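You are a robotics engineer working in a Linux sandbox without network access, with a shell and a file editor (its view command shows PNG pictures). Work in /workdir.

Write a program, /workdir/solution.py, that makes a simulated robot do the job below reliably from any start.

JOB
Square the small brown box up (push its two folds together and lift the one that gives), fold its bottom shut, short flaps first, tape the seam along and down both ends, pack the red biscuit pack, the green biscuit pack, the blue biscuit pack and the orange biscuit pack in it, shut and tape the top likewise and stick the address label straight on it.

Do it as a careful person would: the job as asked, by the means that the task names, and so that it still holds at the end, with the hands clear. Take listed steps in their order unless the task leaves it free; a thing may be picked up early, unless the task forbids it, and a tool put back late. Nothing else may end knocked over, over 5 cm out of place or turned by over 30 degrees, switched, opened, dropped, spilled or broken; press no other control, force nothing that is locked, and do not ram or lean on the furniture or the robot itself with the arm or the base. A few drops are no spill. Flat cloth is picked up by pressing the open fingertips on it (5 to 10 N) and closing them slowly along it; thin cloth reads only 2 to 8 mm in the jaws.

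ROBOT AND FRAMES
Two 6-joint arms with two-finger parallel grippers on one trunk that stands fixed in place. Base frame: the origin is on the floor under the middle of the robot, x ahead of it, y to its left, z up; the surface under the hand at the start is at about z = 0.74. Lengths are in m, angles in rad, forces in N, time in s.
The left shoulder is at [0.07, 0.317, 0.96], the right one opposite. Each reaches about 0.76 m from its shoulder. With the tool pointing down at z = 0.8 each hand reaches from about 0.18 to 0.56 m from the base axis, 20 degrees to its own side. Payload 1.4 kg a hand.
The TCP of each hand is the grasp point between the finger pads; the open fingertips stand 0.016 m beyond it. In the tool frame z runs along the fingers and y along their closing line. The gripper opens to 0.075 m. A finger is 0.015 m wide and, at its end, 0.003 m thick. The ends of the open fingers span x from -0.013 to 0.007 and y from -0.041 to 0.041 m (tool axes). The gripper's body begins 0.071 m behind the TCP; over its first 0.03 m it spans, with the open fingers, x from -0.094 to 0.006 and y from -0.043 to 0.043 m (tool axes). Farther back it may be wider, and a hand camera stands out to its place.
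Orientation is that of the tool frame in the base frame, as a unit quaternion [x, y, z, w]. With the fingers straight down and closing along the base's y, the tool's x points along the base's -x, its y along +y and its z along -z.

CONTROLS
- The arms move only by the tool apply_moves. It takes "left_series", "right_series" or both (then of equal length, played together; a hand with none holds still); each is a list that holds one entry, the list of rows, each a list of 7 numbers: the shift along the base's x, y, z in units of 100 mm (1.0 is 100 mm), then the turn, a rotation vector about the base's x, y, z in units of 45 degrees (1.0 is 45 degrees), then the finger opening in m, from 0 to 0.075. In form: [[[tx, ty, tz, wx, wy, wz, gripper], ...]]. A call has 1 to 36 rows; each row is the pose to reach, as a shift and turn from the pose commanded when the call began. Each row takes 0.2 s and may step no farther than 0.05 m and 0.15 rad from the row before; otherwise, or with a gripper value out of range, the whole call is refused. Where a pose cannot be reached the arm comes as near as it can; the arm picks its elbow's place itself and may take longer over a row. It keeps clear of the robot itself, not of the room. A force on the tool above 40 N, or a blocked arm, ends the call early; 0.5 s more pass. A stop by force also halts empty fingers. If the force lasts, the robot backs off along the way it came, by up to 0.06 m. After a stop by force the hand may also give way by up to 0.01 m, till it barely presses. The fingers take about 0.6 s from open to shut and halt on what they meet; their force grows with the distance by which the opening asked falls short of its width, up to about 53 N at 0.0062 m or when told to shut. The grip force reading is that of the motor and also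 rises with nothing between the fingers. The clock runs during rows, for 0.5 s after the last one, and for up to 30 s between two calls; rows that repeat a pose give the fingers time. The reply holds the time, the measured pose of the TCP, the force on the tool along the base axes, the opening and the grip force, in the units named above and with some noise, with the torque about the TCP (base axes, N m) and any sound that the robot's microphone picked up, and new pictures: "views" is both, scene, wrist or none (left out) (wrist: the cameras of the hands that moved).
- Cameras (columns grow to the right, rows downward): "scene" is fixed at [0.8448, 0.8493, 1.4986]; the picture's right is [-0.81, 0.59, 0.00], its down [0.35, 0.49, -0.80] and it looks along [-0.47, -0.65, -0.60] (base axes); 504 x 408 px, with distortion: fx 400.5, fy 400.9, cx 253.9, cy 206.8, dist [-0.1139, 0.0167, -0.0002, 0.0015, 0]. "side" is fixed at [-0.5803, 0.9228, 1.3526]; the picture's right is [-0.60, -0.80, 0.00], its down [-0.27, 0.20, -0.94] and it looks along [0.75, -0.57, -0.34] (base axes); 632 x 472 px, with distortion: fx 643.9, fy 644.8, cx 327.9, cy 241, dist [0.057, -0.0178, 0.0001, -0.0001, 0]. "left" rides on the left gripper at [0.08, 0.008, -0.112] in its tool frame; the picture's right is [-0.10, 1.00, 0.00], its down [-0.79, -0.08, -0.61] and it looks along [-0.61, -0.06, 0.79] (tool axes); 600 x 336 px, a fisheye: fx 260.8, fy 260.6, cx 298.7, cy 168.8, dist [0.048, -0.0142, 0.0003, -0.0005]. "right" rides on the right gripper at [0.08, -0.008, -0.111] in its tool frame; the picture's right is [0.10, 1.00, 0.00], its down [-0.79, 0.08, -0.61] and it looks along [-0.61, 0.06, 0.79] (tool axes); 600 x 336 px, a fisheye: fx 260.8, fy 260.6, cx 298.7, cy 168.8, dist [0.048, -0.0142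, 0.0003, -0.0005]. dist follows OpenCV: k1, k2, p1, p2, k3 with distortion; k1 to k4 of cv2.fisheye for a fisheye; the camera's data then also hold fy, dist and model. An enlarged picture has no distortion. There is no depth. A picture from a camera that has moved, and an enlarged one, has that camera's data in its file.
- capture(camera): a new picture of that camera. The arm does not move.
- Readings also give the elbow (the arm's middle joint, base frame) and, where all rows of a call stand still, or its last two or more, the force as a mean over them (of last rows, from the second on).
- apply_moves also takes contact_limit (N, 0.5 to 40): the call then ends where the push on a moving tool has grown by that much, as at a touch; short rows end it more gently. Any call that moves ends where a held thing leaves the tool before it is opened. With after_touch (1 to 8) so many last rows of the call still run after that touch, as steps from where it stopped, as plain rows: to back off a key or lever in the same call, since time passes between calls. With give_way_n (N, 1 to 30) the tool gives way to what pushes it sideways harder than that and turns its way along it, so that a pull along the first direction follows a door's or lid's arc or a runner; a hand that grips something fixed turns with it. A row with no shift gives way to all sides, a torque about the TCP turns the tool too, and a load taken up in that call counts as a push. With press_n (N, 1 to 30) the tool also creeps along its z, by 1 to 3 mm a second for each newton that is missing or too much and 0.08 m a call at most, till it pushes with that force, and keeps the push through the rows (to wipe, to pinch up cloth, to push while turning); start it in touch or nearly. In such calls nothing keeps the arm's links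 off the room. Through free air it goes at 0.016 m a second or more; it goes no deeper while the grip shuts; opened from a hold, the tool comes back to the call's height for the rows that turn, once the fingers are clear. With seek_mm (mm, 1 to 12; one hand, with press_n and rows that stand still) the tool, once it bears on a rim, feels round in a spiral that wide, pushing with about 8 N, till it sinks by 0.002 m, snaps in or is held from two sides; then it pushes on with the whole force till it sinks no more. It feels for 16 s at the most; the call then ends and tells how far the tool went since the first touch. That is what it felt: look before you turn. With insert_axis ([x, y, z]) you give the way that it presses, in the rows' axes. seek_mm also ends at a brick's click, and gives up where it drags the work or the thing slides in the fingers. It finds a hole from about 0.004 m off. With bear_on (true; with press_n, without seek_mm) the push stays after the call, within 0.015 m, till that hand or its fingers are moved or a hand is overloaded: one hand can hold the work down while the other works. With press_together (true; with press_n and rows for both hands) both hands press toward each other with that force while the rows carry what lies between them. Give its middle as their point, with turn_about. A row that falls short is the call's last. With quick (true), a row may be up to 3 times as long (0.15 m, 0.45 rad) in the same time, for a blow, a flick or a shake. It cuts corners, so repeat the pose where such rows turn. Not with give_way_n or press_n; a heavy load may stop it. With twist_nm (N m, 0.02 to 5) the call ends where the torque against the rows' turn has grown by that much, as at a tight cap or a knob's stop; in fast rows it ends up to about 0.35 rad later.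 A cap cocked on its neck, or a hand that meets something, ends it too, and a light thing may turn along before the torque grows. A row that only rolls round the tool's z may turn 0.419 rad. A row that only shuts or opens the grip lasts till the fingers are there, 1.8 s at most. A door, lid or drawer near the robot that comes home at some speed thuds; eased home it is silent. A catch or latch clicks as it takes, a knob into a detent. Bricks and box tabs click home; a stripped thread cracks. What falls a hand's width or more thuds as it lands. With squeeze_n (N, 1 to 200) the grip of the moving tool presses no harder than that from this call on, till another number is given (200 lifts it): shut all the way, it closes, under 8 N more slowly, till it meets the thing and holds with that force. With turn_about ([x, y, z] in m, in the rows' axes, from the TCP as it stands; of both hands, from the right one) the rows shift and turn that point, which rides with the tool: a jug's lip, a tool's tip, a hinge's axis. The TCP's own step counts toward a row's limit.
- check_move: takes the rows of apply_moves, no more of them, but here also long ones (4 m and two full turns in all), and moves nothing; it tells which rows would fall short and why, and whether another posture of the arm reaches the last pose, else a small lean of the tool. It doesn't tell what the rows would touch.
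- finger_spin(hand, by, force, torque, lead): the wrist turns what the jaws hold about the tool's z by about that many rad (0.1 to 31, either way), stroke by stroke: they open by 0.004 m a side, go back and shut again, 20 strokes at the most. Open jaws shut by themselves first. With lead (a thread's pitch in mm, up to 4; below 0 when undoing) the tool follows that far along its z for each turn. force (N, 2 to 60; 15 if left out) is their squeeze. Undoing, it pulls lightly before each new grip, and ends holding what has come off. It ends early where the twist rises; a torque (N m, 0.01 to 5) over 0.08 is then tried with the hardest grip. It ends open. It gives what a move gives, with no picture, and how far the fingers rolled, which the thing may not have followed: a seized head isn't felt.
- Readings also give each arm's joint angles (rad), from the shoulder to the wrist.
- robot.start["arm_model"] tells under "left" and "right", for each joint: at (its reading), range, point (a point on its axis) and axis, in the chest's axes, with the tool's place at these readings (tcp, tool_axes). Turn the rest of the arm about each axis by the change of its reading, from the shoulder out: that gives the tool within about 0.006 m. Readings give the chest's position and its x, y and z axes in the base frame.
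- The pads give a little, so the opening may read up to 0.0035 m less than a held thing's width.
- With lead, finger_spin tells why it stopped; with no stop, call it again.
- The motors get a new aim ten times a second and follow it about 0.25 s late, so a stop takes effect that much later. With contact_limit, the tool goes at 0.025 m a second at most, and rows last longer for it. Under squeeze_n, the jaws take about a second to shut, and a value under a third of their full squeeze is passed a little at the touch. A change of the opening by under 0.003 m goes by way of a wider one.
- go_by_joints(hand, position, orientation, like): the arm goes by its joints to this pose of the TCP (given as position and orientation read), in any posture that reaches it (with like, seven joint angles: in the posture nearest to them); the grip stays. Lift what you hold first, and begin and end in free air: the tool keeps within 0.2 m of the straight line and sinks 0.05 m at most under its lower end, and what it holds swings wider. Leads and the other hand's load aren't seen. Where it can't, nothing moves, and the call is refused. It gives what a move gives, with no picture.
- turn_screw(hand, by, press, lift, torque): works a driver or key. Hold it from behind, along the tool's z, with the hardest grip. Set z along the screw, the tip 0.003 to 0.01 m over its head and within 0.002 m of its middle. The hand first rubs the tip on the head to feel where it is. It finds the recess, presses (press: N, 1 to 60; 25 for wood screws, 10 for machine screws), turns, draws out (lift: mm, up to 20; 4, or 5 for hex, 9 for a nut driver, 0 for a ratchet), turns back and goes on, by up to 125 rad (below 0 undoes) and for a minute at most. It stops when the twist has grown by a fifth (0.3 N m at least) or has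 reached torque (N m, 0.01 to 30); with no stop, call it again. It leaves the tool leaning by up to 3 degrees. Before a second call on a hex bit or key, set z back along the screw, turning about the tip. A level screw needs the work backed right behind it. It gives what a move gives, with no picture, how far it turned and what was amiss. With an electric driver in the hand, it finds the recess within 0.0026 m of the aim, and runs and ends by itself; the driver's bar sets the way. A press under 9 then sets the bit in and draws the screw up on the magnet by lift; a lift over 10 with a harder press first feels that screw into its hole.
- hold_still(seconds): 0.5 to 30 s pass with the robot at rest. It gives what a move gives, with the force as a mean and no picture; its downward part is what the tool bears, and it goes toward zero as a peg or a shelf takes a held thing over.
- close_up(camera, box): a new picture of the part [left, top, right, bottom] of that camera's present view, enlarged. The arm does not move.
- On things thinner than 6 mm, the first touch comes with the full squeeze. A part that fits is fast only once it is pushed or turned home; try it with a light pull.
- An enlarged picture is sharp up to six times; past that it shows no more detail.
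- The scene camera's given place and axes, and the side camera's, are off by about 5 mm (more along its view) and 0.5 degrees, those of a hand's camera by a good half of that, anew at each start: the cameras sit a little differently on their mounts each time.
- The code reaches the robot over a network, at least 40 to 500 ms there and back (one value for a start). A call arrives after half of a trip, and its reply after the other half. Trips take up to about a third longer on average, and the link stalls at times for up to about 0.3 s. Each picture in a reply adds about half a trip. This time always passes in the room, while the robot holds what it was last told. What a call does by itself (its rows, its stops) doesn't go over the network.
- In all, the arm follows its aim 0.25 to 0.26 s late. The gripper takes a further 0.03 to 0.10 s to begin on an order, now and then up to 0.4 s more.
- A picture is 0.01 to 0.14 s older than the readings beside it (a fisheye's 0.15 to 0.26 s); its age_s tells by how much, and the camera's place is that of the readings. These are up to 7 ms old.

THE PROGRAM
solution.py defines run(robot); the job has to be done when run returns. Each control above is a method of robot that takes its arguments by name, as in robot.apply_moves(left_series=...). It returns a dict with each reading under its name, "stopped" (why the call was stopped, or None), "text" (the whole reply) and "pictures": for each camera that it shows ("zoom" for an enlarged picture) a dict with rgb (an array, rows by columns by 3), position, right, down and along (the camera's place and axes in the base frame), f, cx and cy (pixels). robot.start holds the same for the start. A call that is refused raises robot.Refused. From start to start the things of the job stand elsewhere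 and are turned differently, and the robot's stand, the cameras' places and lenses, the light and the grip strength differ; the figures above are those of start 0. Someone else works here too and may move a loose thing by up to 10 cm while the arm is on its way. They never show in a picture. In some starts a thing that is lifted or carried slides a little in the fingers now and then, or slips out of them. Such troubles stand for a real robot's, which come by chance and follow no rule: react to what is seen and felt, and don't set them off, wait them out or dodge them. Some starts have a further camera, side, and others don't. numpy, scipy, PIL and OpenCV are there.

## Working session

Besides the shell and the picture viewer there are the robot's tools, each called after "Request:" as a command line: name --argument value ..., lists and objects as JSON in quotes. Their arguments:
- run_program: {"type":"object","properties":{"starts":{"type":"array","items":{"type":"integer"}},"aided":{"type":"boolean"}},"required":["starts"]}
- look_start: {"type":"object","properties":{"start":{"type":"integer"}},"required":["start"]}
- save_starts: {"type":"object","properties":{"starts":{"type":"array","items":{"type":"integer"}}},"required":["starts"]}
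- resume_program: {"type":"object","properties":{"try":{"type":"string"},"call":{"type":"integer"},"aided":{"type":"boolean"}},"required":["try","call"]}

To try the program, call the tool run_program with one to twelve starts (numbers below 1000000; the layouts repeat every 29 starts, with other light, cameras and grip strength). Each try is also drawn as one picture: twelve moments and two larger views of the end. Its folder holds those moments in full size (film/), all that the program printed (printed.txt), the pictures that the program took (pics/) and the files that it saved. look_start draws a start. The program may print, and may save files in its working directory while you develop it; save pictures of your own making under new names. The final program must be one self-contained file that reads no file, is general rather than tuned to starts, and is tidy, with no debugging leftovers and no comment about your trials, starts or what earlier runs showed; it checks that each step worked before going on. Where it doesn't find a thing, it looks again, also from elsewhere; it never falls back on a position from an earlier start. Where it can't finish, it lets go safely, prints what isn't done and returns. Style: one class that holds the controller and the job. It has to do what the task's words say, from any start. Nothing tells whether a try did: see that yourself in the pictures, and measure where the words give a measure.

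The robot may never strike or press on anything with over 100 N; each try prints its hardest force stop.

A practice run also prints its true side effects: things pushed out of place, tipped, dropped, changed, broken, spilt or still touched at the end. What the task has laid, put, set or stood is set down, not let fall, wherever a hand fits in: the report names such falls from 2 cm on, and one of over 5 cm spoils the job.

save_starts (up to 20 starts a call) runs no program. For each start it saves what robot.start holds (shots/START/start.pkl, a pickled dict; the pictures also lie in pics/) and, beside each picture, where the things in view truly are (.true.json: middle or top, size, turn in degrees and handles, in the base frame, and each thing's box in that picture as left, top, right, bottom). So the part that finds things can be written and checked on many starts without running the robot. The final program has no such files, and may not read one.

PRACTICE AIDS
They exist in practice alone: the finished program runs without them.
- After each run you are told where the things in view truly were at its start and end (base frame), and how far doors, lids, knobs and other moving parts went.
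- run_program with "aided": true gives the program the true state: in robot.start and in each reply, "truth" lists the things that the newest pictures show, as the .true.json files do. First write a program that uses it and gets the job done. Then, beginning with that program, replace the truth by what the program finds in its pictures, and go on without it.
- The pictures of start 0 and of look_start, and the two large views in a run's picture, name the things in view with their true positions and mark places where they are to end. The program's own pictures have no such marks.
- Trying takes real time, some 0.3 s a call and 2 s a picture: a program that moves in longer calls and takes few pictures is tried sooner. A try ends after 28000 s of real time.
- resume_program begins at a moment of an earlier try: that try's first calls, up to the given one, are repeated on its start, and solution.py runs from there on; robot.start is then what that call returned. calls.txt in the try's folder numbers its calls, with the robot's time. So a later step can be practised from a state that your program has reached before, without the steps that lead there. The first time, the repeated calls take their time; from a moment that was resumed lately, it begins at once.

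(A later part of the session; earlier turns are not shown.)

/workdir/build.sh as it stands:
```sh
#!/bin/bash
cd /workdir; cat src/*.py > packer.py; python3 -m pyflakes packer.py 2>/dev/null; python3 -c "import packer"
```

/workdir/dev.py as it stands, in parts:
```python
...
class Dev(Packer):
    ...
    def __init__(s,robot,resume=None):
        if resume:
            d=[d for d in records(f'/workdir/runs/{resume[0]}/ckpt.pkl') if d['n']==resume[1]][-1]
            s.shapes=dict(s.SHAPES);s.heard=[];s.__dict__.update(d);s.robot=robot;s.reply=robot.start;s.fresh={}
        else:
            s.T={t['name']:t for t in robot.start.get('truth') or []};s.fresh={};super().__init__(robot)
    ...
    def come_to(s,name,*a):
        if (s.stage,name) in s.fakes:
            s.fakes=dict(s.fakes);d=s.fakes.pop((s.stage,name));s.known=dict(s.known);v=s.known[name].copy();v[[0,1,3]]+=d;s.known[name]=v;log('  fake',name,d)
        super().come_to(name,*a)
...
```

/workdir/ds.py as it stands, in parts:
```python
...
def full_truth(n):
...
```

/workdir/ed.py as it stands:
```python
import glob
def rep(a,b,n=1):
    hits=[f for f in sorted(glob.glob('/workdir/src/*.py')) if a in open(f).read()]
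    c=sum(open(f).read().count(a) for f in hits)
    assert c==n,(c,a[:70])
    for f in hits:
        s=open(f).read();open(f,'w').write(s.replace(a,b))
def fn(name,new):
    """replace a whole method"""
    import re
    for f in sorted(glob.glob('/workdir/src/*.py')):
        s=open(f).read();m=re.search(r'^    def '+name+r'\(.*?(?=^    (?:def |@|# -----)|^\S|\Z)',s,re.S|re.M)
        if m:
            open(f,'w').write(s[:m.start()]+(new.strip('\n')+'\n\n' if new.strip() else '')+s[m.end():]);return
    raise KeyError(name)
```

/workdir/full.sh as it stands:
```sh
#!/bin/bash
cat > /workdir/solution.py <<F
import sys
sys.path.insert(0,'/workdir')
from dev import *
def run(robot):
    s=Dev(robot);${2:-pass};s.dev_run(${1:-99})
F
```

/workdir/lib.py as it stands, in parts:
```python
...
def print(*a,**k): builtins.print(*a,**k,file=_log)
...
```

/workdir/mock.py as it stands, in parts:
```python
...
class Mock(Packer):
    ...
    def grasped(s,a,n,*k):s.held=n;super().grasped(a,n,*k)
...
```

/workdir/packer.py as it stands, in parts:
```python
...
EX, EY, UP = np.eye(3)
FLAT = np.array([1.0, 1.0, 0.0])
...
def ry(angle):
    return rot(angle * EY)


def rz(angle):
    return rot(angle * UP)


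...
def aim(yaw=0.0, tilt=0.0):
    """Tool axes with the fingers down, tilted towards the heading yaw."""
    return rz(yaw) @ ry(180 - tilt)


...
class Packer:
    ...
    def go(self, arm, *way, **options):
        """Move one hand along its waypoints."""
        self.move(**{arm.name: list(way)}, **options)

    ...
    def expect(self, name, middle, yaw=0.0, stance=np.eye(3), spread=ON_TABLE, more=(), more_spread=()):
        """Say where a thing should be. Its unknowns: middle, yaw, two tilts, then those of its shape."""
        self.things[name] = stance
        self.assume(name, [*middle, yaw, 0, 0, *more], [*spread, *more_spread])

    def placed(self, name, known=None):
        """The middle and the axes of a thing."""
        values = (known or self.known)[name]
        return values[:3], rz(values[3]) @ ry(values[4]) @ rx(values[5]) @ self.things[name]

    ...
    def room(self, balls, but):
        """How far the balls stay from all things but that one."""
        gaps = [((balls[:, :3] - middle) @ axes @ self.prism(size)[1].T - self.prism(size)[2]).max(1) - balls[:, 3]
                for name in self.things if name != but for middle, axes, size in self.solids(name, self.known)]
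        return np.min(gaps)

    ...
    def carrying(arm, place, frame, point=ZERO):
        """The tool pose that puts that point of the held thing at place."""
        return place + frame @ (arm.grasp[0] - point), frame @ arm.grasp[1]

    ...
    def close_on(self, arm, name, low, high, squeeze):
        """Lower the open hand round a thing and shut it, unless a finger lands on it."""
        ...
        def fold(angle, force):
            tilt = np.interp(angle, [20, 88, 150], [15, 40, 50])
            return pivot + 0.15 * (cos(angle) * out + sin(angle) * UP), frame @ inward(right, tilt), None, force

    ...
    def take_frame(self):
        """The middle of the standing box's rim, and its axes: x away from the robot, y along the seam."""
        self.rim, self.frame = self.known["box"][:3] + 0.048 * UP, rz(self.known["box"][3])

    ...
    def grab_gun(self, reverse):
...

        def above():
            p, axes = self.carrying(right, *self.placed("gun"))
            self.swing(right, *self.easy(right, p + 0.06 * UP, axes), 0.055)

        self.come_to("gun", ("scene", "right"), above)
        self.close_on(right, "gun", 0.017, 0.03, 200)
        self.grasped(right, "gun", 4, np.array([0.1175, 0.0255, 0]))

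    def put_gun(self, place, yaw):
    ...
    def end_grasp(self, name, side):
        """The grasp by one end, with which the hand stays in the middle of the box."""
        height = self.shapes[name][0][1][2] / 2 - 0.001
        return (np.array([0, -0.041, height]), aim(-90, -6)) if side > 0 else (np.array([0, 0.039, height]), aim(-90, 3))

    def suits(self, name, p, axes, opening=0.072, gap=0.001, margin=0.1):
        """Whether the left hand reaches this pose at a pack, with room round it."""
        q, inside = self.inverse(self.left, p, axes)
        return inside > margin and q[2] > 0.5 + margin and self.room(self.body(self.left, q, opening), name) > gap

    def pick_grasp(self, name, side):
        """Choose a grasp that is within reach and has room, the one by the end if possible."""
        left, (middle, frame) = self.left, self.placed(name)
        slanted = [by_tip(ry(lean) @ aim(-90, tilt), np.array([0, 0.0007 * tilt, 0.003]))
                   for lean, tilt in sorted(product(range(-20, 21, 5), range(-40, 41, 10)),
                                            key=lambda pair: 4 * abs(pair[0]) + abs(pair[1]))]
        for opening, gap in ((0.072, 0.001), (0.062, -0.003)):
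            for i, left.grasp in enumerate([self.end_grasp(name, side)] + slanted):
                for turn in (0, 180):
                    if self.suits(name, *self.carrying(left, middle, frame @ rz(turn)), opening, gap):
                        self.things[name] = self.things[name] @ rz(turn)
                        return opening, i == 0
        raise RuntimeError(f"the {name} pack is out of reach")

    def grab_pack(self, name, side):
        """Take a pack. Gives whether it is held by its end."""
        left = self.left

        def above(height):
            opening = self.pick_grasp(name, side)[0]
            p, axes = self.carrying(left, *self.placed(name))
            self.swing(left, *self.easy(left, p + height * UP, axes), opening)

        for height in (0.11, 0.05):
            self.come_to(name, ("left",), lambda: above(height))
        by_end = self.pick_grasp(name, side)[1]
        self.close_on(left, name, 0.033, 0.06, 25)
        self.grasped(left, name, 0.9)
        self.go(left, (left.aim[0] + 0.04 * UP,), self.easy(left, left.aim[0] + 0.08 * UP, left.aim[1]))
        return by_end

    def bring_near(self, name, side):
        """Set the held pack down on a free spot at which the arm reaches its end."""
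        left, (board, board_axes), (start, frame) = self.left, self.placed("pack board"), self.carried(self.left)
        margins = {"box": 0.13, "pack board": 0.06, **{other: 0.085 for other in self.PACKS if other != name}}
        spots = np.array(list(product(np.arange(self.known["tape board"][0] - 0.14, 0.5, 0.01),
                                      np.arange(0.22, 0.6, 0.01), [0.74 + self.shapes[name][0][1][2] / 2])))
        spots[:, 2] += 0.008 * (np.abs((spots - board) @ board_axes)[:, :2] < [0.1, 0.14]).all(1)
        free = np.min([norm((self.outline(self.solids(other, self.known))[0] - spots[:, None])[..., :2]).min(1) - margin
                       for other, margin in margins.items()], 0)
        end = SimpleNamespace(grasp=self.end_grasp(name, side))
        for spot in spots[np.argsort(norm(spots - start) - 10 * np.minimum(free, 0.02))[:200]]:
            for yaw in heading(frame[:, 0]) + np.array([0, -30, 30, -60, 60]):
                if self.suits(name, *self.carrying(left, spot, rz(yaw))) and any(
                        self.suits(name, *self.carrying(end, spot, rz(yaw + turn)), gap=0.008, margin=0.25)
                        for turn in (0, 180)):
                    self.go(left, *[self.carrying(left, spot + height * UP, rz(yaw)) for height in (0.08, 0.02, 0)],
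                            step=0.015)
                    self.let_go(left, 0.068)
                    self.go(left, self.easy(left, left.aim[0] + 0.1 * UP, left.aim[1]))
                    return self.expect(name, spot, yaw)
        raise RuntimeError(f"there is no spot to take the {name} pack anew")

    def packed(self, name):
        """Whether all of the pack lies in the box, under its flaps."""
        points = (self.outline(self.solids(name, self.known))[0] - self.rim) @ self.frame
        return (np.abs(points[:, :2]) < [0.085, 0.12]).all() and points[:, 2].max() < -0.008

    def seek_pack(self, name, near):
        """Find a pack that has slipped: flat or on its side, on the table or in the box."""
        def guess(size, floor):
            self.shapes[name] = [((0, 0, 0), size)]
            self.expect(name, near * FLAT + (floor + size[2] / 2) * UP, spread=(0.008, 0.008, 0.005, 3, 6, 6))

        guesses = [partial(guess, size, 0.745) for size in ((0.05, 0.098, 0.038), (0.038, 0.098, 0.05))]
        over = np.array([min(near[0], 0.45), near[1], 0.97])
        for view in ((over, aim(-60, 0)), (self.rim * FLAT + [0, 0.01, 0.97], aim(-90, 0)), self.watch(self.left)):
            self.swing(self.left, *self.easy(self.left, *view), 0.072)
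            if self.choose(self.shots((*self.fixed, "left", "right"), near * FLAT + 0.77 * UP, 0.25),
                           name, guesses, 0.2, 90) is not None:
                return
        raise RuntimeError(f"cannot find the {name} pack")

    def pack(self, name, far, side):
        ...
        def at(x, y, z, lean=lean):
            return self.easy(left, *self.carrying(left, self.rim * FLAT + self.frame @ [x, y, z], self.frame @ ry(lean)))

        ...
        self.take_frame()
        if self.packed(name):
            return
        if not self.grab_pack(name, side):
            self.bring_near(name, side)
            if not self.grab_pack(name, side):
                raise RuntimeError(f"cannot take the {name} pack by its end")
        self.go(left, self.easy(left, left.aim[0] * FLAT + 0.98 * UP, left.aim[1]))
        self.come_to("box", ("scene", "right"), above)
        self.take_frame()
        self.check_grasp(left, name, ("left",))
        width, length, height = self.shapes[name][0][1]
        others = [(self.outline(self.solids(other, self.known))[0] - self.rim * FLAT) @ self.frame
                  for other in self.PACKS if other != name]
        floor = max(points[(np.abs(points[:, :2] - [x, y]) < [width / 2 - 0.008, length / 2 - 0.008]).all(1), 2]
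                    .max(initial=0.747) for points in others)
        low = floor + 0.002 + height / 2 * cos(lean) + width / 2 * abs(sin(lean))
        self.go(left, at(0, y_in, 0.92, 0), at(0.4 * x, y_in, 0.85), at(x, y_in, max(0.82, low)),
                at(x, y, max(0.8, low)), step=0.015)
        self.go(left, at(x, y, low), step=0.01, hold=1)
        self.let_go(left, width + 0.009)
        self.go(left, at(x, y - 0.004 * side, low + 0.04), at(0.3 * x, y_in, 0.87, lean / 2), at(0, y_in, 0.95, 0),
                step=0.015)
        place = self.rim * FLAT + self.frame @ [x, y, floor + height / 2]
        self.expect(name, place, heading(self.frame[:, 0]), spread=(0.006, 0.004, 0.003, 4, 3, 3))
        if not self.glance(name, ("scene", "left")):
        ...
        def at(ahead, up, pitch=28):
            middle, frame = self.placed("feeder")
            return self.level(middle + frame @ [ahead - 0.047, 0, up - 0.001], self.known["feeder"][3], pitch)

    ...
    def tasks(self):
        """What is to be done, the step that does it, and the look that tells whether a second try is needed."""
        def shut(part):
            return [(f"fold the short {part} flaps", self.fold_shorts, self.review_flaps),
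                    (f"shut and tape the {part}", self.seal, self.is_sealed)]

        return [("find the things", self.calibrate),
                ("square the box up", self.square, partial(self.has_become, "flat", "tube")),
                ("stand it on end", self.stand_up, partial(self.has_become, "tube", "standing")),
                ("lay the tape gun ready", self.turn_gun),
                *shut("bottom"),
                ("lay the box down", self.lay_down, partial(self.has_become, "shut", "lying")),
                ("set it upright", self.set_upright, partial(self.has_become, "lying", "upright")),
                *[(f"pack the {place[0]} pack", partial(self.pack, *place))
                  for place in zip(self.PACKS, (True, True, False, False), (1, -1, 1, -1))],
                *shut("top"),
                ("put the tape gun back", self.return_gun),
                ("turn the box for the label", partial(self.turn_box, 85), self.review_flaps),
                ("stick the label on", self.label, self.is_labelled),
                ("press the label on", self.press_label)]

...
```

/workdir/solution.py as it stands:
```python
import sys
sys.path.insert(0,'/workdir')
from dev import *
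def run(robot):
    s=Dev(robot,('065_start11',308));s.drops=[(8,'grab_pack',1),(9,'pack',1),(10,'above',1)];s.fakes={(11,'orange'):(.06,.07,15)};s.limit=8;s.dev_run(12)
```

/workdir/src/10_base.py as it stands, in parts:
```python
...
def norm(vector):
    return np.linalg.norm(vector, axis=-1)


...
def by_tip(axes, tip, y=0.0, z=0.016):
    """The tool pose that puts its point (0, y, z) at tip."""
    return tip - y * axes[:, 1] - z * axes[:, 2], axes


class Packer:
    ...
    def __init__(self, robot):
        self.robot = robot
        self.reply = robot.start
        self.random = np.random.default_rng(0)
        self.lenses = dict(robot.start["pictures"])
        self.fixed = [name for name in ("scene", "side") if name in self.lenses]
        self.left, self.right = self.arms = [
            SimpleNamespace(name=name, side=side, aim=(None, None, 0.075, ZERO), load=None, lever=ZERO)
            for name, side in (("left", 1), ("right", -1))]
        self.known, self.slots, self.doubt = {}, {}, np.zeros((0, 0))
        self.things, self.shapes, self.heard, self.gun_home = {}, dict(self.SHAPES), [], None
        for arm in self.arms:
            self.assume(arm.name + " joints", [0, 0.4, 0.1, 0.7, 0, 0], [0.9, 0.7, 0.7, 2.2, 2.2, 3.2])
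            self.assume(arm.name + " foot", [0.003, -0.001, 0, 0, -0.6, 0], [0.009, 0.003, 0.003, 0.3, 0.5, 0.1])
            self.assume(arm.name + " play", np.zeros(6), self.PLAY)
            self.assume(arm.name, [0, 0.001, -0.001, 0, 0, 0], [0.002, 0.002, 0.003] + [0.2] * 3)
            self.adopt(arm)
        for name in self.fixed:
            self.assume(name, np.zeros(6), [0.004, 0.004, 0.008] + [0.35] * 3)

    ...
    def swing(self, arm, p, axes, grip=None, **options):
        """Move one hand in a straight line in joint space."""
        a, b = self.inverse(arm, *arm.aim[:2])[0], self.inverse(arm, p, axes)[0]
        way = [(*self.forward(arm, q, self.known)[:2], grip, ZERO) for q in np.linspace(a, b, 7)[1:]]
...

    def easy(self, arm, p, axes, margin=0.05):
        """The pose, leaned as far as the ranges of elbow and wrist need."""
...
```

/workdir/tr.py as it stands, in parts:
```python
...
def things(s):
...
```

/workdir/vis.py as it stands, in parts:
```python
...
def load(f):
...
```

```bash
cd /workdir
cat > /tmp/e.py <<'E'
from ed import *
fn('pick_grasp','''    def pick_grasp(self, name, side):
        """Choose a grasp that is within reach and has room. Gives the opening and whether it is by that end, or None."""
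        left, (middle, frame) = self.left, self.placed(name)
        slanted = [by_tip(ry(lean) @ aim(-90, tilt), np.array([0, 0.0007 * tilt, 0.003]))
                   for lean, tilt in sorted(product(range(-20, 21, 5), range(-40, 41, 10)),
                                            key=lambda pair: 4 * abs(pair[0]) + abs(pair[1]))]
        ends = [self.end_grasp(name, end) for end in (side, -side)]
        for spare, gap in ((0.022, 0.001), (0.012, -0.003)):
            opening = self.shapes[name][0][1][0] + spare
            for i, left.grasp in enumerate(ends[:1] + slanted + ends[1:]):
                for turn in (0, 180):
                    if self.suits(name, *self.carrying(left, middle, frame @ rz(turn)), opening, gap):
                        self.things[name] = self.things[name] @ rz(turn)
                        return opening, i == 0
        return None
''')
fn('grab_pack','''    def grab_pack(self, name, side):
        """Take a pack from the table or out of the box. Gives whether it is held by its end."""
        left, in_box = self.left, norm((self.known[name][:3] - self.rim) * FLAT) < 0.14

        def choice():
            chosen = self.pick_grasp(name, side)
            if not chosen:
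                raise RuntimeError(f"the {name} pack is out of reach")
            return chosen

        def above(height):
            opening = choice()[0]
            p, axes = self.carrying(left, *self.placed(name))
            self.swing(left, *self.easy(left, p + height * UP, axes), opening)

        for height in (0.19, 0.1) if in_box else (0.11, 0.05):
            self.come_to(name, ("left",), lambda: above(height))
        by_end = choice()[1]
        self.close_on(left, name, 0.033, 0.06, 25)
        self.grasped(left, name, 0.9)
        p, axes = left.aim[:2]
        self.go(left, (p + 0.04 * UP,), self.easy(left, p + (0.2 if in_box else 0.08) * UP, axes))
        return by_end
''')
rep('''                    self.go(left, *[self.carrying(left, spot + height * UP, rz(yaw)) for height in (0.08, 0.02, 0)],
                            step=0.015)
''','''                    self.go(left, self.easy(left, *self.carrying(left, spot * FLAT + start[2] * UP, rz(yaw))),
                            *[self.carrying(left, spot + height * UP, rz(yaw)) for height in (0.02, 0)], step=0.015)
''')
rep('''    def seek_pack(self, name, near):
        """Find a pack that has slipped: flat or on its side, on the table or in the box."""
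        def guess(size, floor):
            self.shapes[name] = [((0, 0, 0), size)]
            self.expect(name, near * FLAT + (floor + size[2] / 2) * UP, spread=(0.008, 0.008, 0.005, 3, 6, 6))

        guesses = [partial(guess, size, 0.745) for size in ((0.05, 0.098, 0.038), (0.038, 0.098, 0.05))]
''','''    def stays_packed(self, name):
        """After a mishap: a pack that lies in the box is taken out once and set down anew, if the fingers fit in."""
        self.retaken += [name] * self.packed(name)
        return self.packed(name) and (self.retaken.count(name) > 1 or not self.pick_grasp(name, 1))

    def seek_pack(self, name, near):
        """Find a pack that has slipped: flat, on its side or leaning, on the table or in the box."""
        def guess(size, floor, lean):
            self.shapes[name] = [((0, 0, 0), size)]
            self.expect(name, near * FLAT + (floor + size[2] / 2) * UP,
                        spread=(0.008, 0.008, 0.0008 * lean, 3, lean, lean))

        flat, on_side = (0.05, 0.098, 0.038), (0.038, 0.098, 0.05)
        guesses = [partial(guess, *state) for state in ((flat, 0.745, 6), (on_side, 0.745, 6), (flat, 0.77, 18))]
''')
rep('''return (np.abs(points[:, :2]) < [0.085, 0.12]).all() and points[:, 2].max() < -0.008''','''return bool((np.abs(points[:, :2]) < [0.085, 0.12]).all() and points[:, 2].max() < -0.008)''')
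rep('''        def above():
            self.take_frame()
            self.swing(left, *at(0, y_in, 0.97, 0))

        self.take_frame()
        if self.packed(name):
            return
''','''        def beside():
            self.take_frame()
            self.swing(left, *at(0, 0.21, 0.97, 0))

        self.take_frame()
''')
rep('''self.come_to("box", ("scene", "right"), above)
        self.take_frame()
        self.check_grasp''','''self.come_to("box", ("scene", "right"), beside)
        self.take_frame()
        self.check_grasp''')
rep('''        self.go(left, at(0, y_in, 0.92, 0), at(0.4 * x''','''        self.go(left, at(0, y_in, 0.96, 0), at(0, y_in, 0.92, 0), at(0.4 * x''')
rep('''partial(self.pack, *place))''','''partial(self.pack, *place), partial(self.stays_packed, place[0]))''')
rep('''self.things, self.shapes, self.heard, self.gun_home = {}, dict(self.SHAPES), [], None''','''self.things, self.shapes, self.heard, self.retaken, self.gun_home = {}, dict(self.SHAPES), [], [], None''')
E
PYTHONPATH=. python3 /tmp/e.py; sed -i 's/s.shapes=dict(s.SHAPES);s.heard=\[\];/s.shapes=dict(s.SHAPES);s.heard=[];s.retaken=[];/' dev.py; ./build.sh;  (timeout 280 python3 mock.py 0 2 > /tmp/m1 2>&1 &  timeout 280 python3 mock.py 5 6 > /tmp/m2 2>&1; wait); grep -hv "^1 " /tmp/m1 /tmp/m2; ./full.sh 99 "s.drops={29:[(9,'pack',2)],33:[(5,'fetch_gun',1)],36:[(3,'shift_gun',2)]}.get(int(os.getcwd().split('start')[-1]) if 'start' in os.getcwd() else 0,())"; grep -n "getcwd\|start" runs/065_start9/log.txt | head -3; python3 -c "
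import pickle;d=pickle.load(open('shots/3/start.pkl','rb'));print(list(d))"
```

```text
9 above:1400 l leaflet x1 2:-18
9 close_on:740 l leaflet x1 2:-34
9 close_on:742 l leaflet x1 2:-6
11 above:1400 l leaflet x1 2:-6
11 close_on:740 l leaflet x1 2:-1
11 close_on:742 l leaflet x1 2:-1
['stopped', 'text', 'time', 'left_position', 'left_orientation', 'left_contact_force', 'left_ft_torque', 'left_width', 'left_finger_force', 'left_joint angles', 'left_elbow', 'right_position', 'right_orientation', 'right_contact_force', 'right_ft_torque', 'right_width', 'right_finger_force', 'right_joint angles', 'right_elbow', 'chest position', 'chest axes', 'pictures', 'arm_model']
```

```bash
cd /workdir && cat >> dev.py <<'E'
    def layout(s):
        import glob
        for n in range(12):
            for f in glob.glob(f'/workdir/shots/{n}/pics/*.true.json'):
                T=json.load(open(f));T=T if isinstance(T,list) else T.get('things') or T.get('truth')
                for t in T:
                    c=t.get('centre') or t.get('middle')
                    if t['name']==N and N in s.T and norm(np.array(c)-s.T[N]['centre'])<.004:return n
E
python3 - <<'E'
import json,glob
f=glob.glob('/workdir/shots/3/pics/*.true.json');print(f[:1]);T=json.load(open(f[0]));print(type(T),str(T)[:300])
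E
./full.sh 99 "s.drops={0:[(9,'beside',1)],4:[(5,'fetch_gun',1)],3:[(13,'fetch_gun',2)]}.get(s.layout(),());log('drops',s.drops)"; python3 - <<'E'
import sys;sys.path.insert(0,'/workdir')
from ds import *
from dev import Dev
s=Dev.__new__(Dev);s.T=full_truth(4);print(s.layout())
E
```

```text
['/workdir/shots/3/pics/000_side.true.json']
<class 'dict'> {'time_s': 0.0, 'things': [{'name': 'small brown box', 'centre': [0.419, 0.136, 0.742], 'size': [0.22, 0.096, 0.004], 'yaw': -91.0, 'tilt': 0, 'foot_top_z': [0.74, 0.743], 'box': [312, 284, 332, 288]}, {'name': 'red biscuit pack', 'centre': [0.389, 0.399, 0.767], 'size': [0.098, 0.05, 0.038], 'yaw':
4
```

Request:
run_program --starts '[29,30,31,32,33,34,35,36,37,38,39,40]' --aided true

```text
start 29: the program ran to its end; ended at 1194 s after 614 calls; force stops 0; side effects: none; picture: runs/069_start29/film.png
truly, at the start (base frame, m): red biscuit pack middle [0.498, 0.402, 0.767], turned 148.0 degrees; small brown box inside top [0.544, 0.182, 0.818], turned 178.0 degrees; green biscuit pack middle [0.542, 0.487, 0.767], turned 151.0 degrees; blue biscuit pack middle [0.37, 0.467, 0.767], turned 154.0 degrees; orange biscuit pack middle [0.413, 0.553, 0.767], turned 157.0 degrees; address label middle [0.495, -0.437, 0.823], turned -89.0 degrees; small brown box right top flap middle [0.356, 0.063, 0.744], turned to -0.0 degrees (shut 90.0, open 0.0); small brown box back top flap middle [0.391, 0.058, 0.751], turned to 0.0 degrees (shut 90.0, open 0.0); small brown box right wall middle [0.358, 0.145, 0.744], turned to 2.0 degrees (shut 90.0, open 0.0); small brown box back wall middle [0.393, 0.144, 0.751], turned to 178.0 degrees (shut 90.0, open 0.0); small brown box right bottom flap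 middle [0.36, 0.228, 0.744], turned to -0.0 degrees (shut 90.0, open 0.0); small brown box back bottom flap middle [0.395, 0.231, 0.751], turned to 0.0 degrees (shut 90.0, open 0.0); pack board middle [0.456, 0.477, 0.744], turned 63.0 degrees; small brown box front top flap middle [0.54, 0.054, 0.742], turned to 0.0 degrees (shut 90.0, open 0.0); small brown box left top flap middle [0.576, 0.057, 0.748], turned to 0.0 degrees (shut 90.0, open 0.0); small brown box front bottom flap middle [0.545, 0.227, 0.742], turned to 0.0 degrees (shut 90.0, open 0.0)
truly, at the end (base frame, m): small brown box middle [0.451, 0.112, 0.79], turned -6.0 degrees; red biscuit pack middle [0.39, 0.084, 0.766], turned 179.0 degrees; small brown box inside top [0.444, 0.036, 0.748], turned -6.0 degrees; green biscuit pack middle [0.499, 0.072, 0.766], turned 169.0 degrees; blue biscuit pack middle [0.386, 0.021, 0.766], turned 173.0 degrees; orange biscuit pack middle [0.491, 0.01, 0.766], turned 175.0 degrees; address label middle [0.447, 0.01, 0.84], turned -95.0 degrees; red tape gun middle [0.444, -0.278, 0.777], turned 7.0 degrees; small brown box left top flap middle [0.37, 0.043, 0.834], turned to 89.9 degrees (shut 90.0, open 0.0); small brown box front top flap middle [0.448, 0.074, 0.838], turned to 90.2 degrees (shut 90.0, open 0.0); small brown box left wall middle [0.332, 0.047, 0.79], turned to 89.9 degrees (shut 90.0, open 0.0); tape board middle [0.448, -0.359, 0.744], turned -89.0 degrees; small brown box back wall middle [0.436, -0.041, 0.79], turned to 90.1 degrees (shut 90.0, open 0.0); small brown box back top flap middle [0.44, -0.003, 0.838], turned to 90.0 degrees (shut 90.0, open 0.0); small brown box left bottom flap middle [0.37, 0.043, 0.745], turned to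 89.7 degrees (shut 90.0, open 0.0); small brown box front bottom flap middle [0.448, 0.074, 0.742], turned to 90.0 degrees (shut 90.0, open 0.0)
truly, parts that move: small brown box right top flap turns from 90 (shut) to 0 (open) degrees: -0 at the start, -0.1 to 113.2 on the way, 89.9 at the end; small brown box back top flap turns from 90 (shut) to 0 (open) degrees: 0 at the start, -2.4 to 90.3 on the way, 90 at the end; small brown box right wall turns from 90 (shut) to 0 (open) degrees: 2 at the start, 2 to 135 on the way, 89.9 at the end; small brown box back wall turns from 90 (shut) to 0 (open) degrees: 178 at the start, 45 to 178 on the way, 90.1 at the end; small brown box right bottom flap turns from 90 (shut) to 0 (open) degrees: -0 at the start, -0.1 to 115.3 on the way, 89.7 at the end; small brown box back bottom flap turns from 90 (shut) to 0 (open) degrees: 0 at the start, -1.7 to 90.3 on the way, 90 at the end; small brown box front top flap turns from 90 (shut) to 0 (open) degrees: 0 at the start, -2 to 90.3 on the way, 90.2 at the end; small brown box left top flap turns from 90 (shut) to 0 (open) degrees: 0 at the start, 0 to 114.3 on the way, 89.9 at the end

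start 30: the program ran to its end; ended at 975 s after 586 calls; force stops 0; side effects: none; picture: runs/069_start30/film.png
truly, at the start (base frame, m): small brown box middle [0.444, 0.055, 0.742], turned -90.0 degrees; red biscuit pack middle [0.437, 0.325, 0.767], turned 93.0 degrees; small brown box inside top [0.402, 0.055, 0.818], turned -90.0 degrees; green biscuit pack middle [0.532, 0.337, 0.767], turned 96.0 degrees; blue biscuit pack middle [0.418, 0.467, 0.767], turned 99.0 degrees; orange biscuit pack middle [0.513, 0.48, 0.767], turned 102.0 degrees; address label middle [0.5, -0.485, 0.823], turned -90.0 degrees; small brown box back bottom flap middle [0.358, -0.095, 0.751], turned to 0.0 degrees (shut 90.0, open 0.0); small brown box front bottom flap middle [0.358, 0.055, 0.742], turned to 0.0 degrees (shut 90.0, open 0.0); small brown box left bottom flap middle [0.362, 0.09, 0.748], turned to 0.0 degrees (shut 90.0, open 0.0); small brown box back wall middle [0.445, -0.095, 0.751], turned to 178.0 degrees (shut 90.0, open 0.0); small brown box left wall middle [0.444, 0.09, 0.748], turned to 2.0 degrees (shut 90.0, open 0.0); small brown box back top flap middle [0.531, -0.095, 0.751], turned to 0.0 degrees (shut 90.0, open 0.0); pack board middle [0.475, 0.402, 0.744], turned 8.0 degrees; small brown box front top flap middle [0.531, 0.055, 0.742], turned to 0.0 degrees (shut 90.0, open 0.0); small brown box left top flap middle [0.527, 0.09, 0.748], turned to 0.0 degrees (shut 90.0, open 0.0)
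truly, at the end (base frame, m): small brown box middle [0.44, 0.108, 0.79], turned -5.0 degrees; red biscuit pack middle [0.38, 0.076, 0.766], turned 178.0 degrees; small brown box inside top [0.433, 0.032, 0.748], turned -5.0 degrees; green biscuit pack middle [0.491, 0.069, 0.766], turned 169.0 degrees; blue biscuit pack middle [0.374, 0.015, 0.766], turned 174.0 degrees; orange biscuit pack middle [0.485, 0.005, 0.766], turned 176.0 degrees; address label middle [0.435, 0.005, 0.84], turned -95.0 degrees; small brown box left top flap middle [0.361, 0.039, 0.834], turned to 89.9 degrees (shut 90.0, open 0.0); small brown box front top flap middle [0.437, 0.07, 0.838], turned to 90.2 degrees (shut 90.0, open 0.0); red tape gun middle [0.454, -0.322, 0.777], turned 6.0 degrees; small brown box left wall middle [0.323, 0.042, 0.79], turned to 89.4 degrees (shut 90.0, open 0.0); small brown box back wall middle [0.428, -0.045, 0.79], turned to 90.6 degrees (shut 90.0, open 0.0); small brown box back top flap middle [0.431, -0.007, 0.838], turned to 90.0 degrees (shut 90.0, open 0.0); tape board middle [0.455, -0.405, 0.744], turned -90.0 degrees; small brown box left bottom flap middle [0.361, 0.039, 0.745], turned to 89.7 degrees (shut 90.0, open 0.0); pack board middle [0.475, 0.402, 0.744], turned 8.0 degrees
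truly, parts that move: small brown box back bottom flap turns from 90 (shut) to 0 (open) degrees: 0 at the start, -0.7 to 90.3 on the way, 90 at the end; small brown box front bottom flap turns from 90 (shut) to 0 (open) degrees: 0 at the start, -0.4 to 90.3 on the way, 90 at the end; small brown box left bottom flap turns from 90 (shut) to 0 (open) degrees: 0 at the start, 0 to 115.8 on the way, 89.7 at the end; small brown box back wall turns from 90 (shut) to 0 (open) degrees: 178 at the start, 45 to 178 on the way, 90.6 at the end; small brown box left wall turns from 90 (shut) to 0 (open) degrees: 2 at the start, 2 to 135 on the way, 89.4 at the end; small brown box back top flap turns from 90 (shut) to 0 (open) degrees: 0 at the start, -1.1 to 90.3 on the way, 90 at the end; small brown box front top flap turns from 90 (shut) to 0 (open) degrees: 0 at the start, -1 to 90.3 on the way, 90.2 at the end; small brown box left top flap turns from 90 (shut) to 0 (open) degrees: 0 at the start, 0 to 114.1 on the way, 89.9 at the end

start 31: the program ran to its end; ended at 1038 s after 624 calls; force stops 0; side effects: none; picture: runs/069_start31/film.png
truly, at the start (base frame, m): small brown box middle [0.502, 0.15, 0.742], turned -76.0 degrees; red biscuit pack middle [0.532, 0.389, 0.767], turned 74.0 degrees; small brown box inside top [0.461, 0.14, 0.818], turned -76.0 degrees; green biscuit pack middle [0.626, 0.369, 0.767], turned 77.0 degrees; blue biscuit pack middle [0.562, 0.53, 0.767], turned 80.0 degrees; orange biscuit pack middle [0.656, 0.51, 0.767], turned 83.0 degrees; address label middle [0.549, -0.391, 0.823], turned -98.0 degrees; small brown box back bottom flap middle [0.453, -0.016, 0.751], turned to 0.0 degrees (shut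 90.0, open 0.0); small brown box front bottom flap middle [0.418, 0.129, 0.742], turned to 0.0 degrees (shut 90.0, open 0.0); small brown box left bottom flap middle [0.414, 0.164, 0.748], turned to 0.0 degrees (shut 90.0, open 0.0); small brown box back wall middle [0.537, 0.004, 0.751], turned to 178.0 degrees (shut 90.0, open 0.0); small brown box left wall middle [0.494, 0.184, 0.748], turned to 2.0 degrees (shut 90.0, open 0.0); red tape gun middle [0.524, -0.225, 0.777], turned -3.0 degrees; small brown box back top flap middle [0.621, 0.024, 0.751], turned to 0.0 degrees (shut 90.0, open 0.0); small brown box front top flap middle [0.586, 0.17, 0.742], turned to 0.0 degrees (shut 90.0, open 0.0); small brown box left top flap middle [0.574, 0.203, 0.748], turned to 0.0 degrees (shut 90.0, open 0.0)
truly, at the end (base frame, m): small brown box middle [0.436, 0.111, 0.79], turned -6.0 degrees; red biscuit pack middle [0.379, 0.078, 0.766], turned 178.0 degrees; small brown box inside top [0.428, 0.034, 0.748], turned -6.0 degrees; green biscuit pack middle [0.486, 0.071, 0.766], turned 171.0 degrees; blue biscuit pack middle [0.368, 0.019, 0.766], turned -7.0 degrees; orange biscuit pack middle [0.477, 0.007, 0.766], turned 175.0 degrees; address label middle [0.429, 0.004, 0.84], turned -97.0 degrees; small brown box left top flap middle [0.355, 0.042, 0.834], turned to 89.9 degrees (shut 90.0, open 0.0); small brown box front top flap middle [0.432, 0.073, 0.838], turned to 90.2 degrees (shut 90.0, open 0.0); small brown box left wall middle [0.317, 0.045, 0.79], turned to 89.5 degrees (shut 90.0, open 0.0); small brown box back wall middle [0.422, -0.042, 0.79], turned to 90.5 degrees (shut 90.0, open 0.0); small brown box back top flap middle [0.426, -0.004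, 0.838], turned to 90.0 degrees (shut 90.0, open 0.0); small brown box left bottom flap middle [0.355, 0.042, 0.745], turned to 89.7 degrees (shut 90.0, open 0.0); tape board middle [0.515, -0.306, 0.744], turned -97.0 degrees; red tape gun middle [0.525, -0.224, 0.777], turned -3.0 degrees; small brown box front bottom flap middle [0.432, 0.073, 0.742], turned to 90.0 degrees (shut 90.0, open 0.0)
truly, parts that move: small brown box back bottom flap turns from 90 (shut) to 0 (open) degrees: 0 at the start, -1 to 90.3 on the way, 90 at the end; small brown box front bottom flap turns from 90 (shut) to 0 (open) degrees: 0 at the start, -0.3 to 90.3 on the way, 90 at the end; small brown box left bottom flap turns from 90 (shut) to 0 (open) degrees: 0 at the start, 0 to 118.1 on the way, 89.7 at the end; small brown box back wall turns from 90 (shut) to 0 (open) degrees: 178 at the start, 45 to 178 on the way, 90.5 at the end; small brown box left wall turns from 90 (shut) to 0 (open) degrees: 2 at the start, 2 to 135 on the way, 89.5 at the end; small brown box back top flap turns from 90 (shut) to 0 (open) degrees: 0 at the start, -1.5 to 90.3 on the way, 90 at the end; small brown box front top flap turns from 90 (shut) to 0 (open) degrees: 0 at the start, -2 to 90.3 on the way, 90.2 at the end; small brown box left top flap turns from 90 (shut) to 0 (open) degrees: 0 at the start, 0 to 114.3 on the way, 89.9 at the end

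start 32: the program ran to its end; ended at 908 s after 524 calls; force stops 0; side effects: none; picture: runs/069_start32/film.png
truly, at the start (base frame, m): small brown box middle [0.419, 0.136, 0.742], turned -91.0 degrees; red biscuit pack middle [0.389, 0.399, 0.767], turned 106.0 degrees; small brown box inside top [0.376, 0.136, 0.818], turned -91.0 degrees; green biscuit pack middle [0.478, 0.433, 0.767], turned 109.0 degrees; blue biscuit pack middle [0.338, 0.533, 0.767], turned 112.0 degrees; orange biscuit pack middle [0.427, 0.567, 0.767], turned 115.0 degrees; address label middle [0.5, -0.435, 0.823], turned -90.0 degrees; small brown box back bottom flap middle [0.331, -0.014, 0.751], turned to 0.0 degrees (shut 90.0, open 0.0); small brown box front bottom flap middle [0.332, 0.136, 0.742], turned to 0.1 degrees (shut 90.0, open 0.0); small brown box back wall middle [0.417, -0.014, 0.751], turned to 178.0 degrees (shut 90.0, open 0.0); small brown box left bottom flap middle [0.336, 0.171, 0.748], turned to 0.0 degrees (shut 90.0, open 0.0); small brown box left wall middle [0.419, 0.171, 0.748], turned to 2.0 degrees (shut 90.0, open 0.0); small brown box back top flap middle [0.504, -0.015, 0.751], turned to 0.0 degrees (shut 90.0, open 0.0); pack board middle [0.408, 0.483, 0.744], turned 21.0 degrees; small brown box front top flap middle [0.505, 0.135, 0.742], turned to 0.1 degrees (shut 90.0, open 0.0); small brown box left top flap middle [0.501, 0.17, 0.748], turned to 0.0 degrees (shut 90.0, open 0.0)
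truly, at the end (base frame, m): small brown box middle [0.465, 0.086, 0.79], turned -29.0 degrees; red biscuit pack middle [0.395, 0.081, 0.766], turned 156.0 degrees; small brown box inside top [0.428, 0.018, 0.748], turned -29.0 degrees; green biscuit pack middle [0.502, 0.032, 0.766], turned 152.0 degrees; blue biscuit pack middle [0.372, 0.025, 0.766], turned 151.0 degrees; orange biscuit pack middle [0.473, -0.025, 0.766], turned 155.0 degrees; address label middle [0.5, -0.435, 0.823], turned -90.0 degrees; small brown box left top flap middle [0.363, 0.054, 0.836], turned to 87.1 degrees (shut 90.0, open 0.0); small brown box left wall middle [0.33, 0.072, 0.79], turned to 90.0 degrees (shut 90.0, open 0.0); small brown box left bottom flap middle [0.363, 0.053, 0.745], turned to 89.7 degrees (shut 90.0, open 0.0); small brown box back top flap middle [0.406, -0.023, 0.861], turned to 52.3 degrees (shut 90.0, open 0.0); small brown box front top flap middle [0.451, 0.059, 0.861], turned to 52.3 degrees (shut 90.0, open 0.0); small brown box back wall middle [0.391, -0.049, 0.79], turned to 90.0 degrees (shut 90.0, open 0.0); small brown box back bottom flap middle [0.41, -0.016, 0.742], turned to 90.0 degrees (shut 90.0, open 0.0); small brown box front bottom flap middle [0.447, 0.052, 0.742], turned to 90.0 degrees (shut 90.0, open 0.0); small brown box right top flap middle [0.493, -0.017, 0.836], turned to 87.2 degrees (shut 90.0, open 0.0)
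truly, parts that move: small brown box back bottom flap turns from 90 (shut) to 0 (open) degrees: 0 at the start, -2.8 to 90.3 on the way, 90 at the end; small brown box front bottom flap turns from 90 (shut) to 0 (open) degrees: 0.1 at the start, -0.3 to 90.3 on the way, 90 at the end; small brown box back wall turns from 90 (shut) to 0 (open) degrees: 178 at the start, 45 to 178 on the way, 90 at the end; small brown box left bottom flap turns from 90 (shut) to 0 (open) degrees: 0 at the start, 0 to 118.7 on the way, 89.7 at the end; small brown box left wall turns from 90 (shut) to 0 (open) degrees: 2 at the start, 2 to 135 on the way, 90 at the end; small brown box back top flap turns from 90 (shut) to 0 (open) degrees: 0 at the start, -2.3 to 90.3 on the way, 52.3 at the end; small brown box front top flap turns from 90 (shut) to 0 (open) degrees: 0.1 at the start, -1.9 to 90.3 on the way, 52.3 at the end; small brown box left top flap turns from 90 (shut) to 0 (open) degrees: 0 at the start, 0 to 115.8 on the way, 87.1 at the end
FAILED Exception('too much trouble')

start 33: the program ran to its end; ended at 1110 s after 619 calls; force stops 0; side effects: none; picture: runs/069_start33/film.png
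truly, at the start (base frame, m): small brown box middle [0.465, 0.202, 0.742], turned -98.0 degrees; red biscuit pack middle [0.399, 0.496, 0.767], turned -3.0 degrees; small brown box inside top [0.424, 0.208, 0.818], turned -98.0 degrees; green biscuit pack middle [0.401, 0.4, 0.767], turned 0.0 degrees; blue biscuit pack middle [0.543, 0.499, 0.767], turned 3.0 degrees; orange biscuit pack middle [0.545, 0.403, 0.767], turned 6.0 degrees; address label middle [0.534, -0.34, 0.823], turned -91.0 degrees; small brown box right bottom flap middle [0.357, 0.03, 0.744], turned to -0.0 degrees (shut 90.0, open 0.0); small brown box back bottom flap middle [0.358, 0.066, 0.751], turned to 0.0 degrees (shut 90.0, open 0.0); small brown box back wall middle [0.444, 0.054, 0.751], turned to 178.0 degrees (shut 90.0, open 0.0); small brown box front bottom flap middle [0.38, 0.214, 0.742], turned to 0.0 degrees (shut 90.0, open 0.0); small brown box back top flap middle [0.529, 0.041, 0.751], turned to 0.0 degrees (shut 90.0, open 0.0); small brown box left bottom flap middle [0.389, 0.248, 0.748], turned to 0.0 degrees (shut 90.0, open 0.0); red tape gun middle [0.492, -0.177, 0.777], turned 4.0 degrees; small brown box left wall middle [0.47, 0.237, 0.748], turned to 2.0 degrees (shut 90.0, open 0.0); small brown box front top flap middle [0.551, 0.19, 0.742], turned to 0.0 degrees (shut 90.0, open 0.0)
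truly, at the end (base frame, m): small brown box middle [0.439, 0.127, 0.79], turned -5.0 degrees; red biscuit pack middle [0.383, 0.099, 0.766], turned -2.0 degrees; small brown box inside top [0.432, 0.051, 0.748], turned -5.0 degrees; green biscuit pack middle [0.491, 0.087, 0.766], turned -13.0 degrees; blue biscuit pack middle [0.376, 0.035, 0.766], turned -6.0 degrees; orange biscuit pack middle [0.485, 0.023, 0.766], turned -4.0 degrees; address label middle [0.432, 0.018, 0.84], turned -97.0 degrees; small brown box left top flap middle [0.36, 0.058, 0.834], turned to 89.9 degrees (shut 90.0, open 0.0); small brown box front top flap middle [0.436, 0.089, 0.838], turned to 90.2 degrees (shut 90.0, open 0.0); small brown box left wall middle [0.322, 0.061, 0.79], turned to 89.1 degrees (shut 90.0, open 0.0); tape board middle [0.491, -0.259, 0.744], turned -91.0 degrees; small brown box back top flap middle [0.431, 0.012, 0.838], turned to 90.0 degrees (shut 90.0, open 0.0); red tape gun middle [0.495, -0.181, 0.777], turned 2.0 degrees; small brown box left bottom flap middle [0.36, 0.058, 0.745], turned to 89.7 degrees (shut 90.0, open 0.0); small brown box back wall middle [0.427, -0.026, 0.79], turned to 90.9 degrees (shut 90.0, open 0.0); small brown box front bottom flap middle [0.436, 0.089, 0.742], turned to 90.0 degrees (shut 90.0, open 0.0)
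truly, parts that move: small brown box right bottom flap turns from 90 (shut) to 0 (open) degrees: -0 at the start, -0 to 114.6 on the way, 89.7 at the end; small brown box back bottom flap turns from 90 (shut) to 0 (open) degrees: 0 at the start, -1.8 to 90.3 on the way, 90 at the end; small brown box back wall turns from 90 (shut) to 0 (open) degrees: 178 at the start, 45 to 178 on the way, 90.9 at the end; small brown box front bottom flap turns from 90 (shut) to 0 (open) degrees: 0 at the start, -0.3 to 90.3 on the way, 90 at the end; small brown box back top flap turns from 90 (shut) to 0 (open) degrees: 0 at the start, -1.8 to 90.3 on the way, 90 at the end; small brown box left bottom flap turns from 90 (shut) to 0 (open) degrees: 0 at the start, 0 to 118.5 on the way, 89.7 at the end; small brown box left wall turns from 90 (shut) to 0 (open) degrees: 2 at the start, 2 to 135 on the way, 89.1 at the end; small brown box front top flap turns from 90 (shut) to 0 (open) degrees: 0 at the start, -2.5 to 90.3 on the way, 90.2 at the end

start 34: the program ran to its end; ended at 1030 s after 613 calls; force stops 0; side effects: none; picture: runs/069_start34/film.png
truly, at the start (base frame, m): small brown box middle [0.484, 0.071, 0.742], turned -90.0 degrees; red biscuit pack middle [0.591, 0.376, 0.767], turned -167.0 degrees; small brown box inside top [0.442, 0.071, 0.818], turned -90.0 degrees; green biscuit pack middle [0.562, 0.468, 0.767], turned -164.0 degrees; blue biscuit pack middle [0.454, 0.332, 0.767], turned -161.0 degrees; orange biscuit pack middle [0.425, 0.423, 0.767], turned -158.0 degrees; address label middle [0.55, -0.439, 0.823], turned -93.0 degrees; tape board middle [0.509, -0.357, 0.744], turned -93.0 degrees; red tape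 gun middle [0.511, -0.275, 0.777], turned 2.0 degrees; label feeder middle [0.576, -0.441, 0.785], turned -93.0 degrees; small brown box right bottom flap middle [0.403, -0.115, 0.744], turned to -0.0 degrees (shut 90.0, open 0.0); small brown box back bottom flap middle [0.399, -0.08, 0.751], turned to 0.0 degrees (shut 90.0, open 0.0); pack board middle [0.508, 0.4, 0.744], turned 108.0 degrees; small brown box back wall middle [0.485, -0.079, 0.751], turned to 178.0 degrees (shut 90.0, open 0.0); small brown box right top flap middle [0.568, -0.114, 0.744], turned to -0.0 degrees (shut 90.0, open 0.0)
truly, at the end (base frame, m): small brown box middle [0.446, 0.102, 0.79], turned -7.0 degrees; red biscuit pack middle [0.387, 0.071, 0.766], turned -3.0 degrees; small brown box inside top [0.438, 0.026, 0.748], turned -7.0 degrees; green biscuit pack middle [0.492, 0.058, 0.766], turned 168.0 degrees; blue biscuit pack middle [0.381, 0.01, 0.766], turned 173.0 degrees; orange biscuit pack middle [0.481, -0.001, 0.766], turned 174.0 degrees; address label middle [0.441, -0.001, 0.84], turned -96.0 degrees; small brown box left top flap middle [0.365, 0.034, 0.834], turned to 89.9 degrees (shut 90.0, open 0.0); small brown box front top flap middle [0.442, 0.064, 0.838], turned to 90.2 degrees (shut 90.0, open 0.0); small brown box left wall middle [0.327, 0.038, 0.79], turned to 89.6 degrees (shut 90.0, open 0.0); small brown box back wall middle [0.43, -0.051, 0.79], turned to 90.4 degrees (shut 90.0, open 0.0); small brown box back top flap middle [0.434, -0.013, 0.838], turned to 90.0 degrees (shut 90.0, open 0.0); red tape gun middle [0.511, -0.28, 0.777], turned 1.0 degrees; small brown box left bottom flap middle [0.365, 0.034, 0.745], turned to 89.7 degrees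 (shut 90.0, open 0.0); tape board middle [0.509, -0.357, 0.744], turned -93.0 degrees; small brown box front bottom flap middle [0.442, 0.064, 0.742], turned to 90.0 degrees (shut 90.0, open 0.0)
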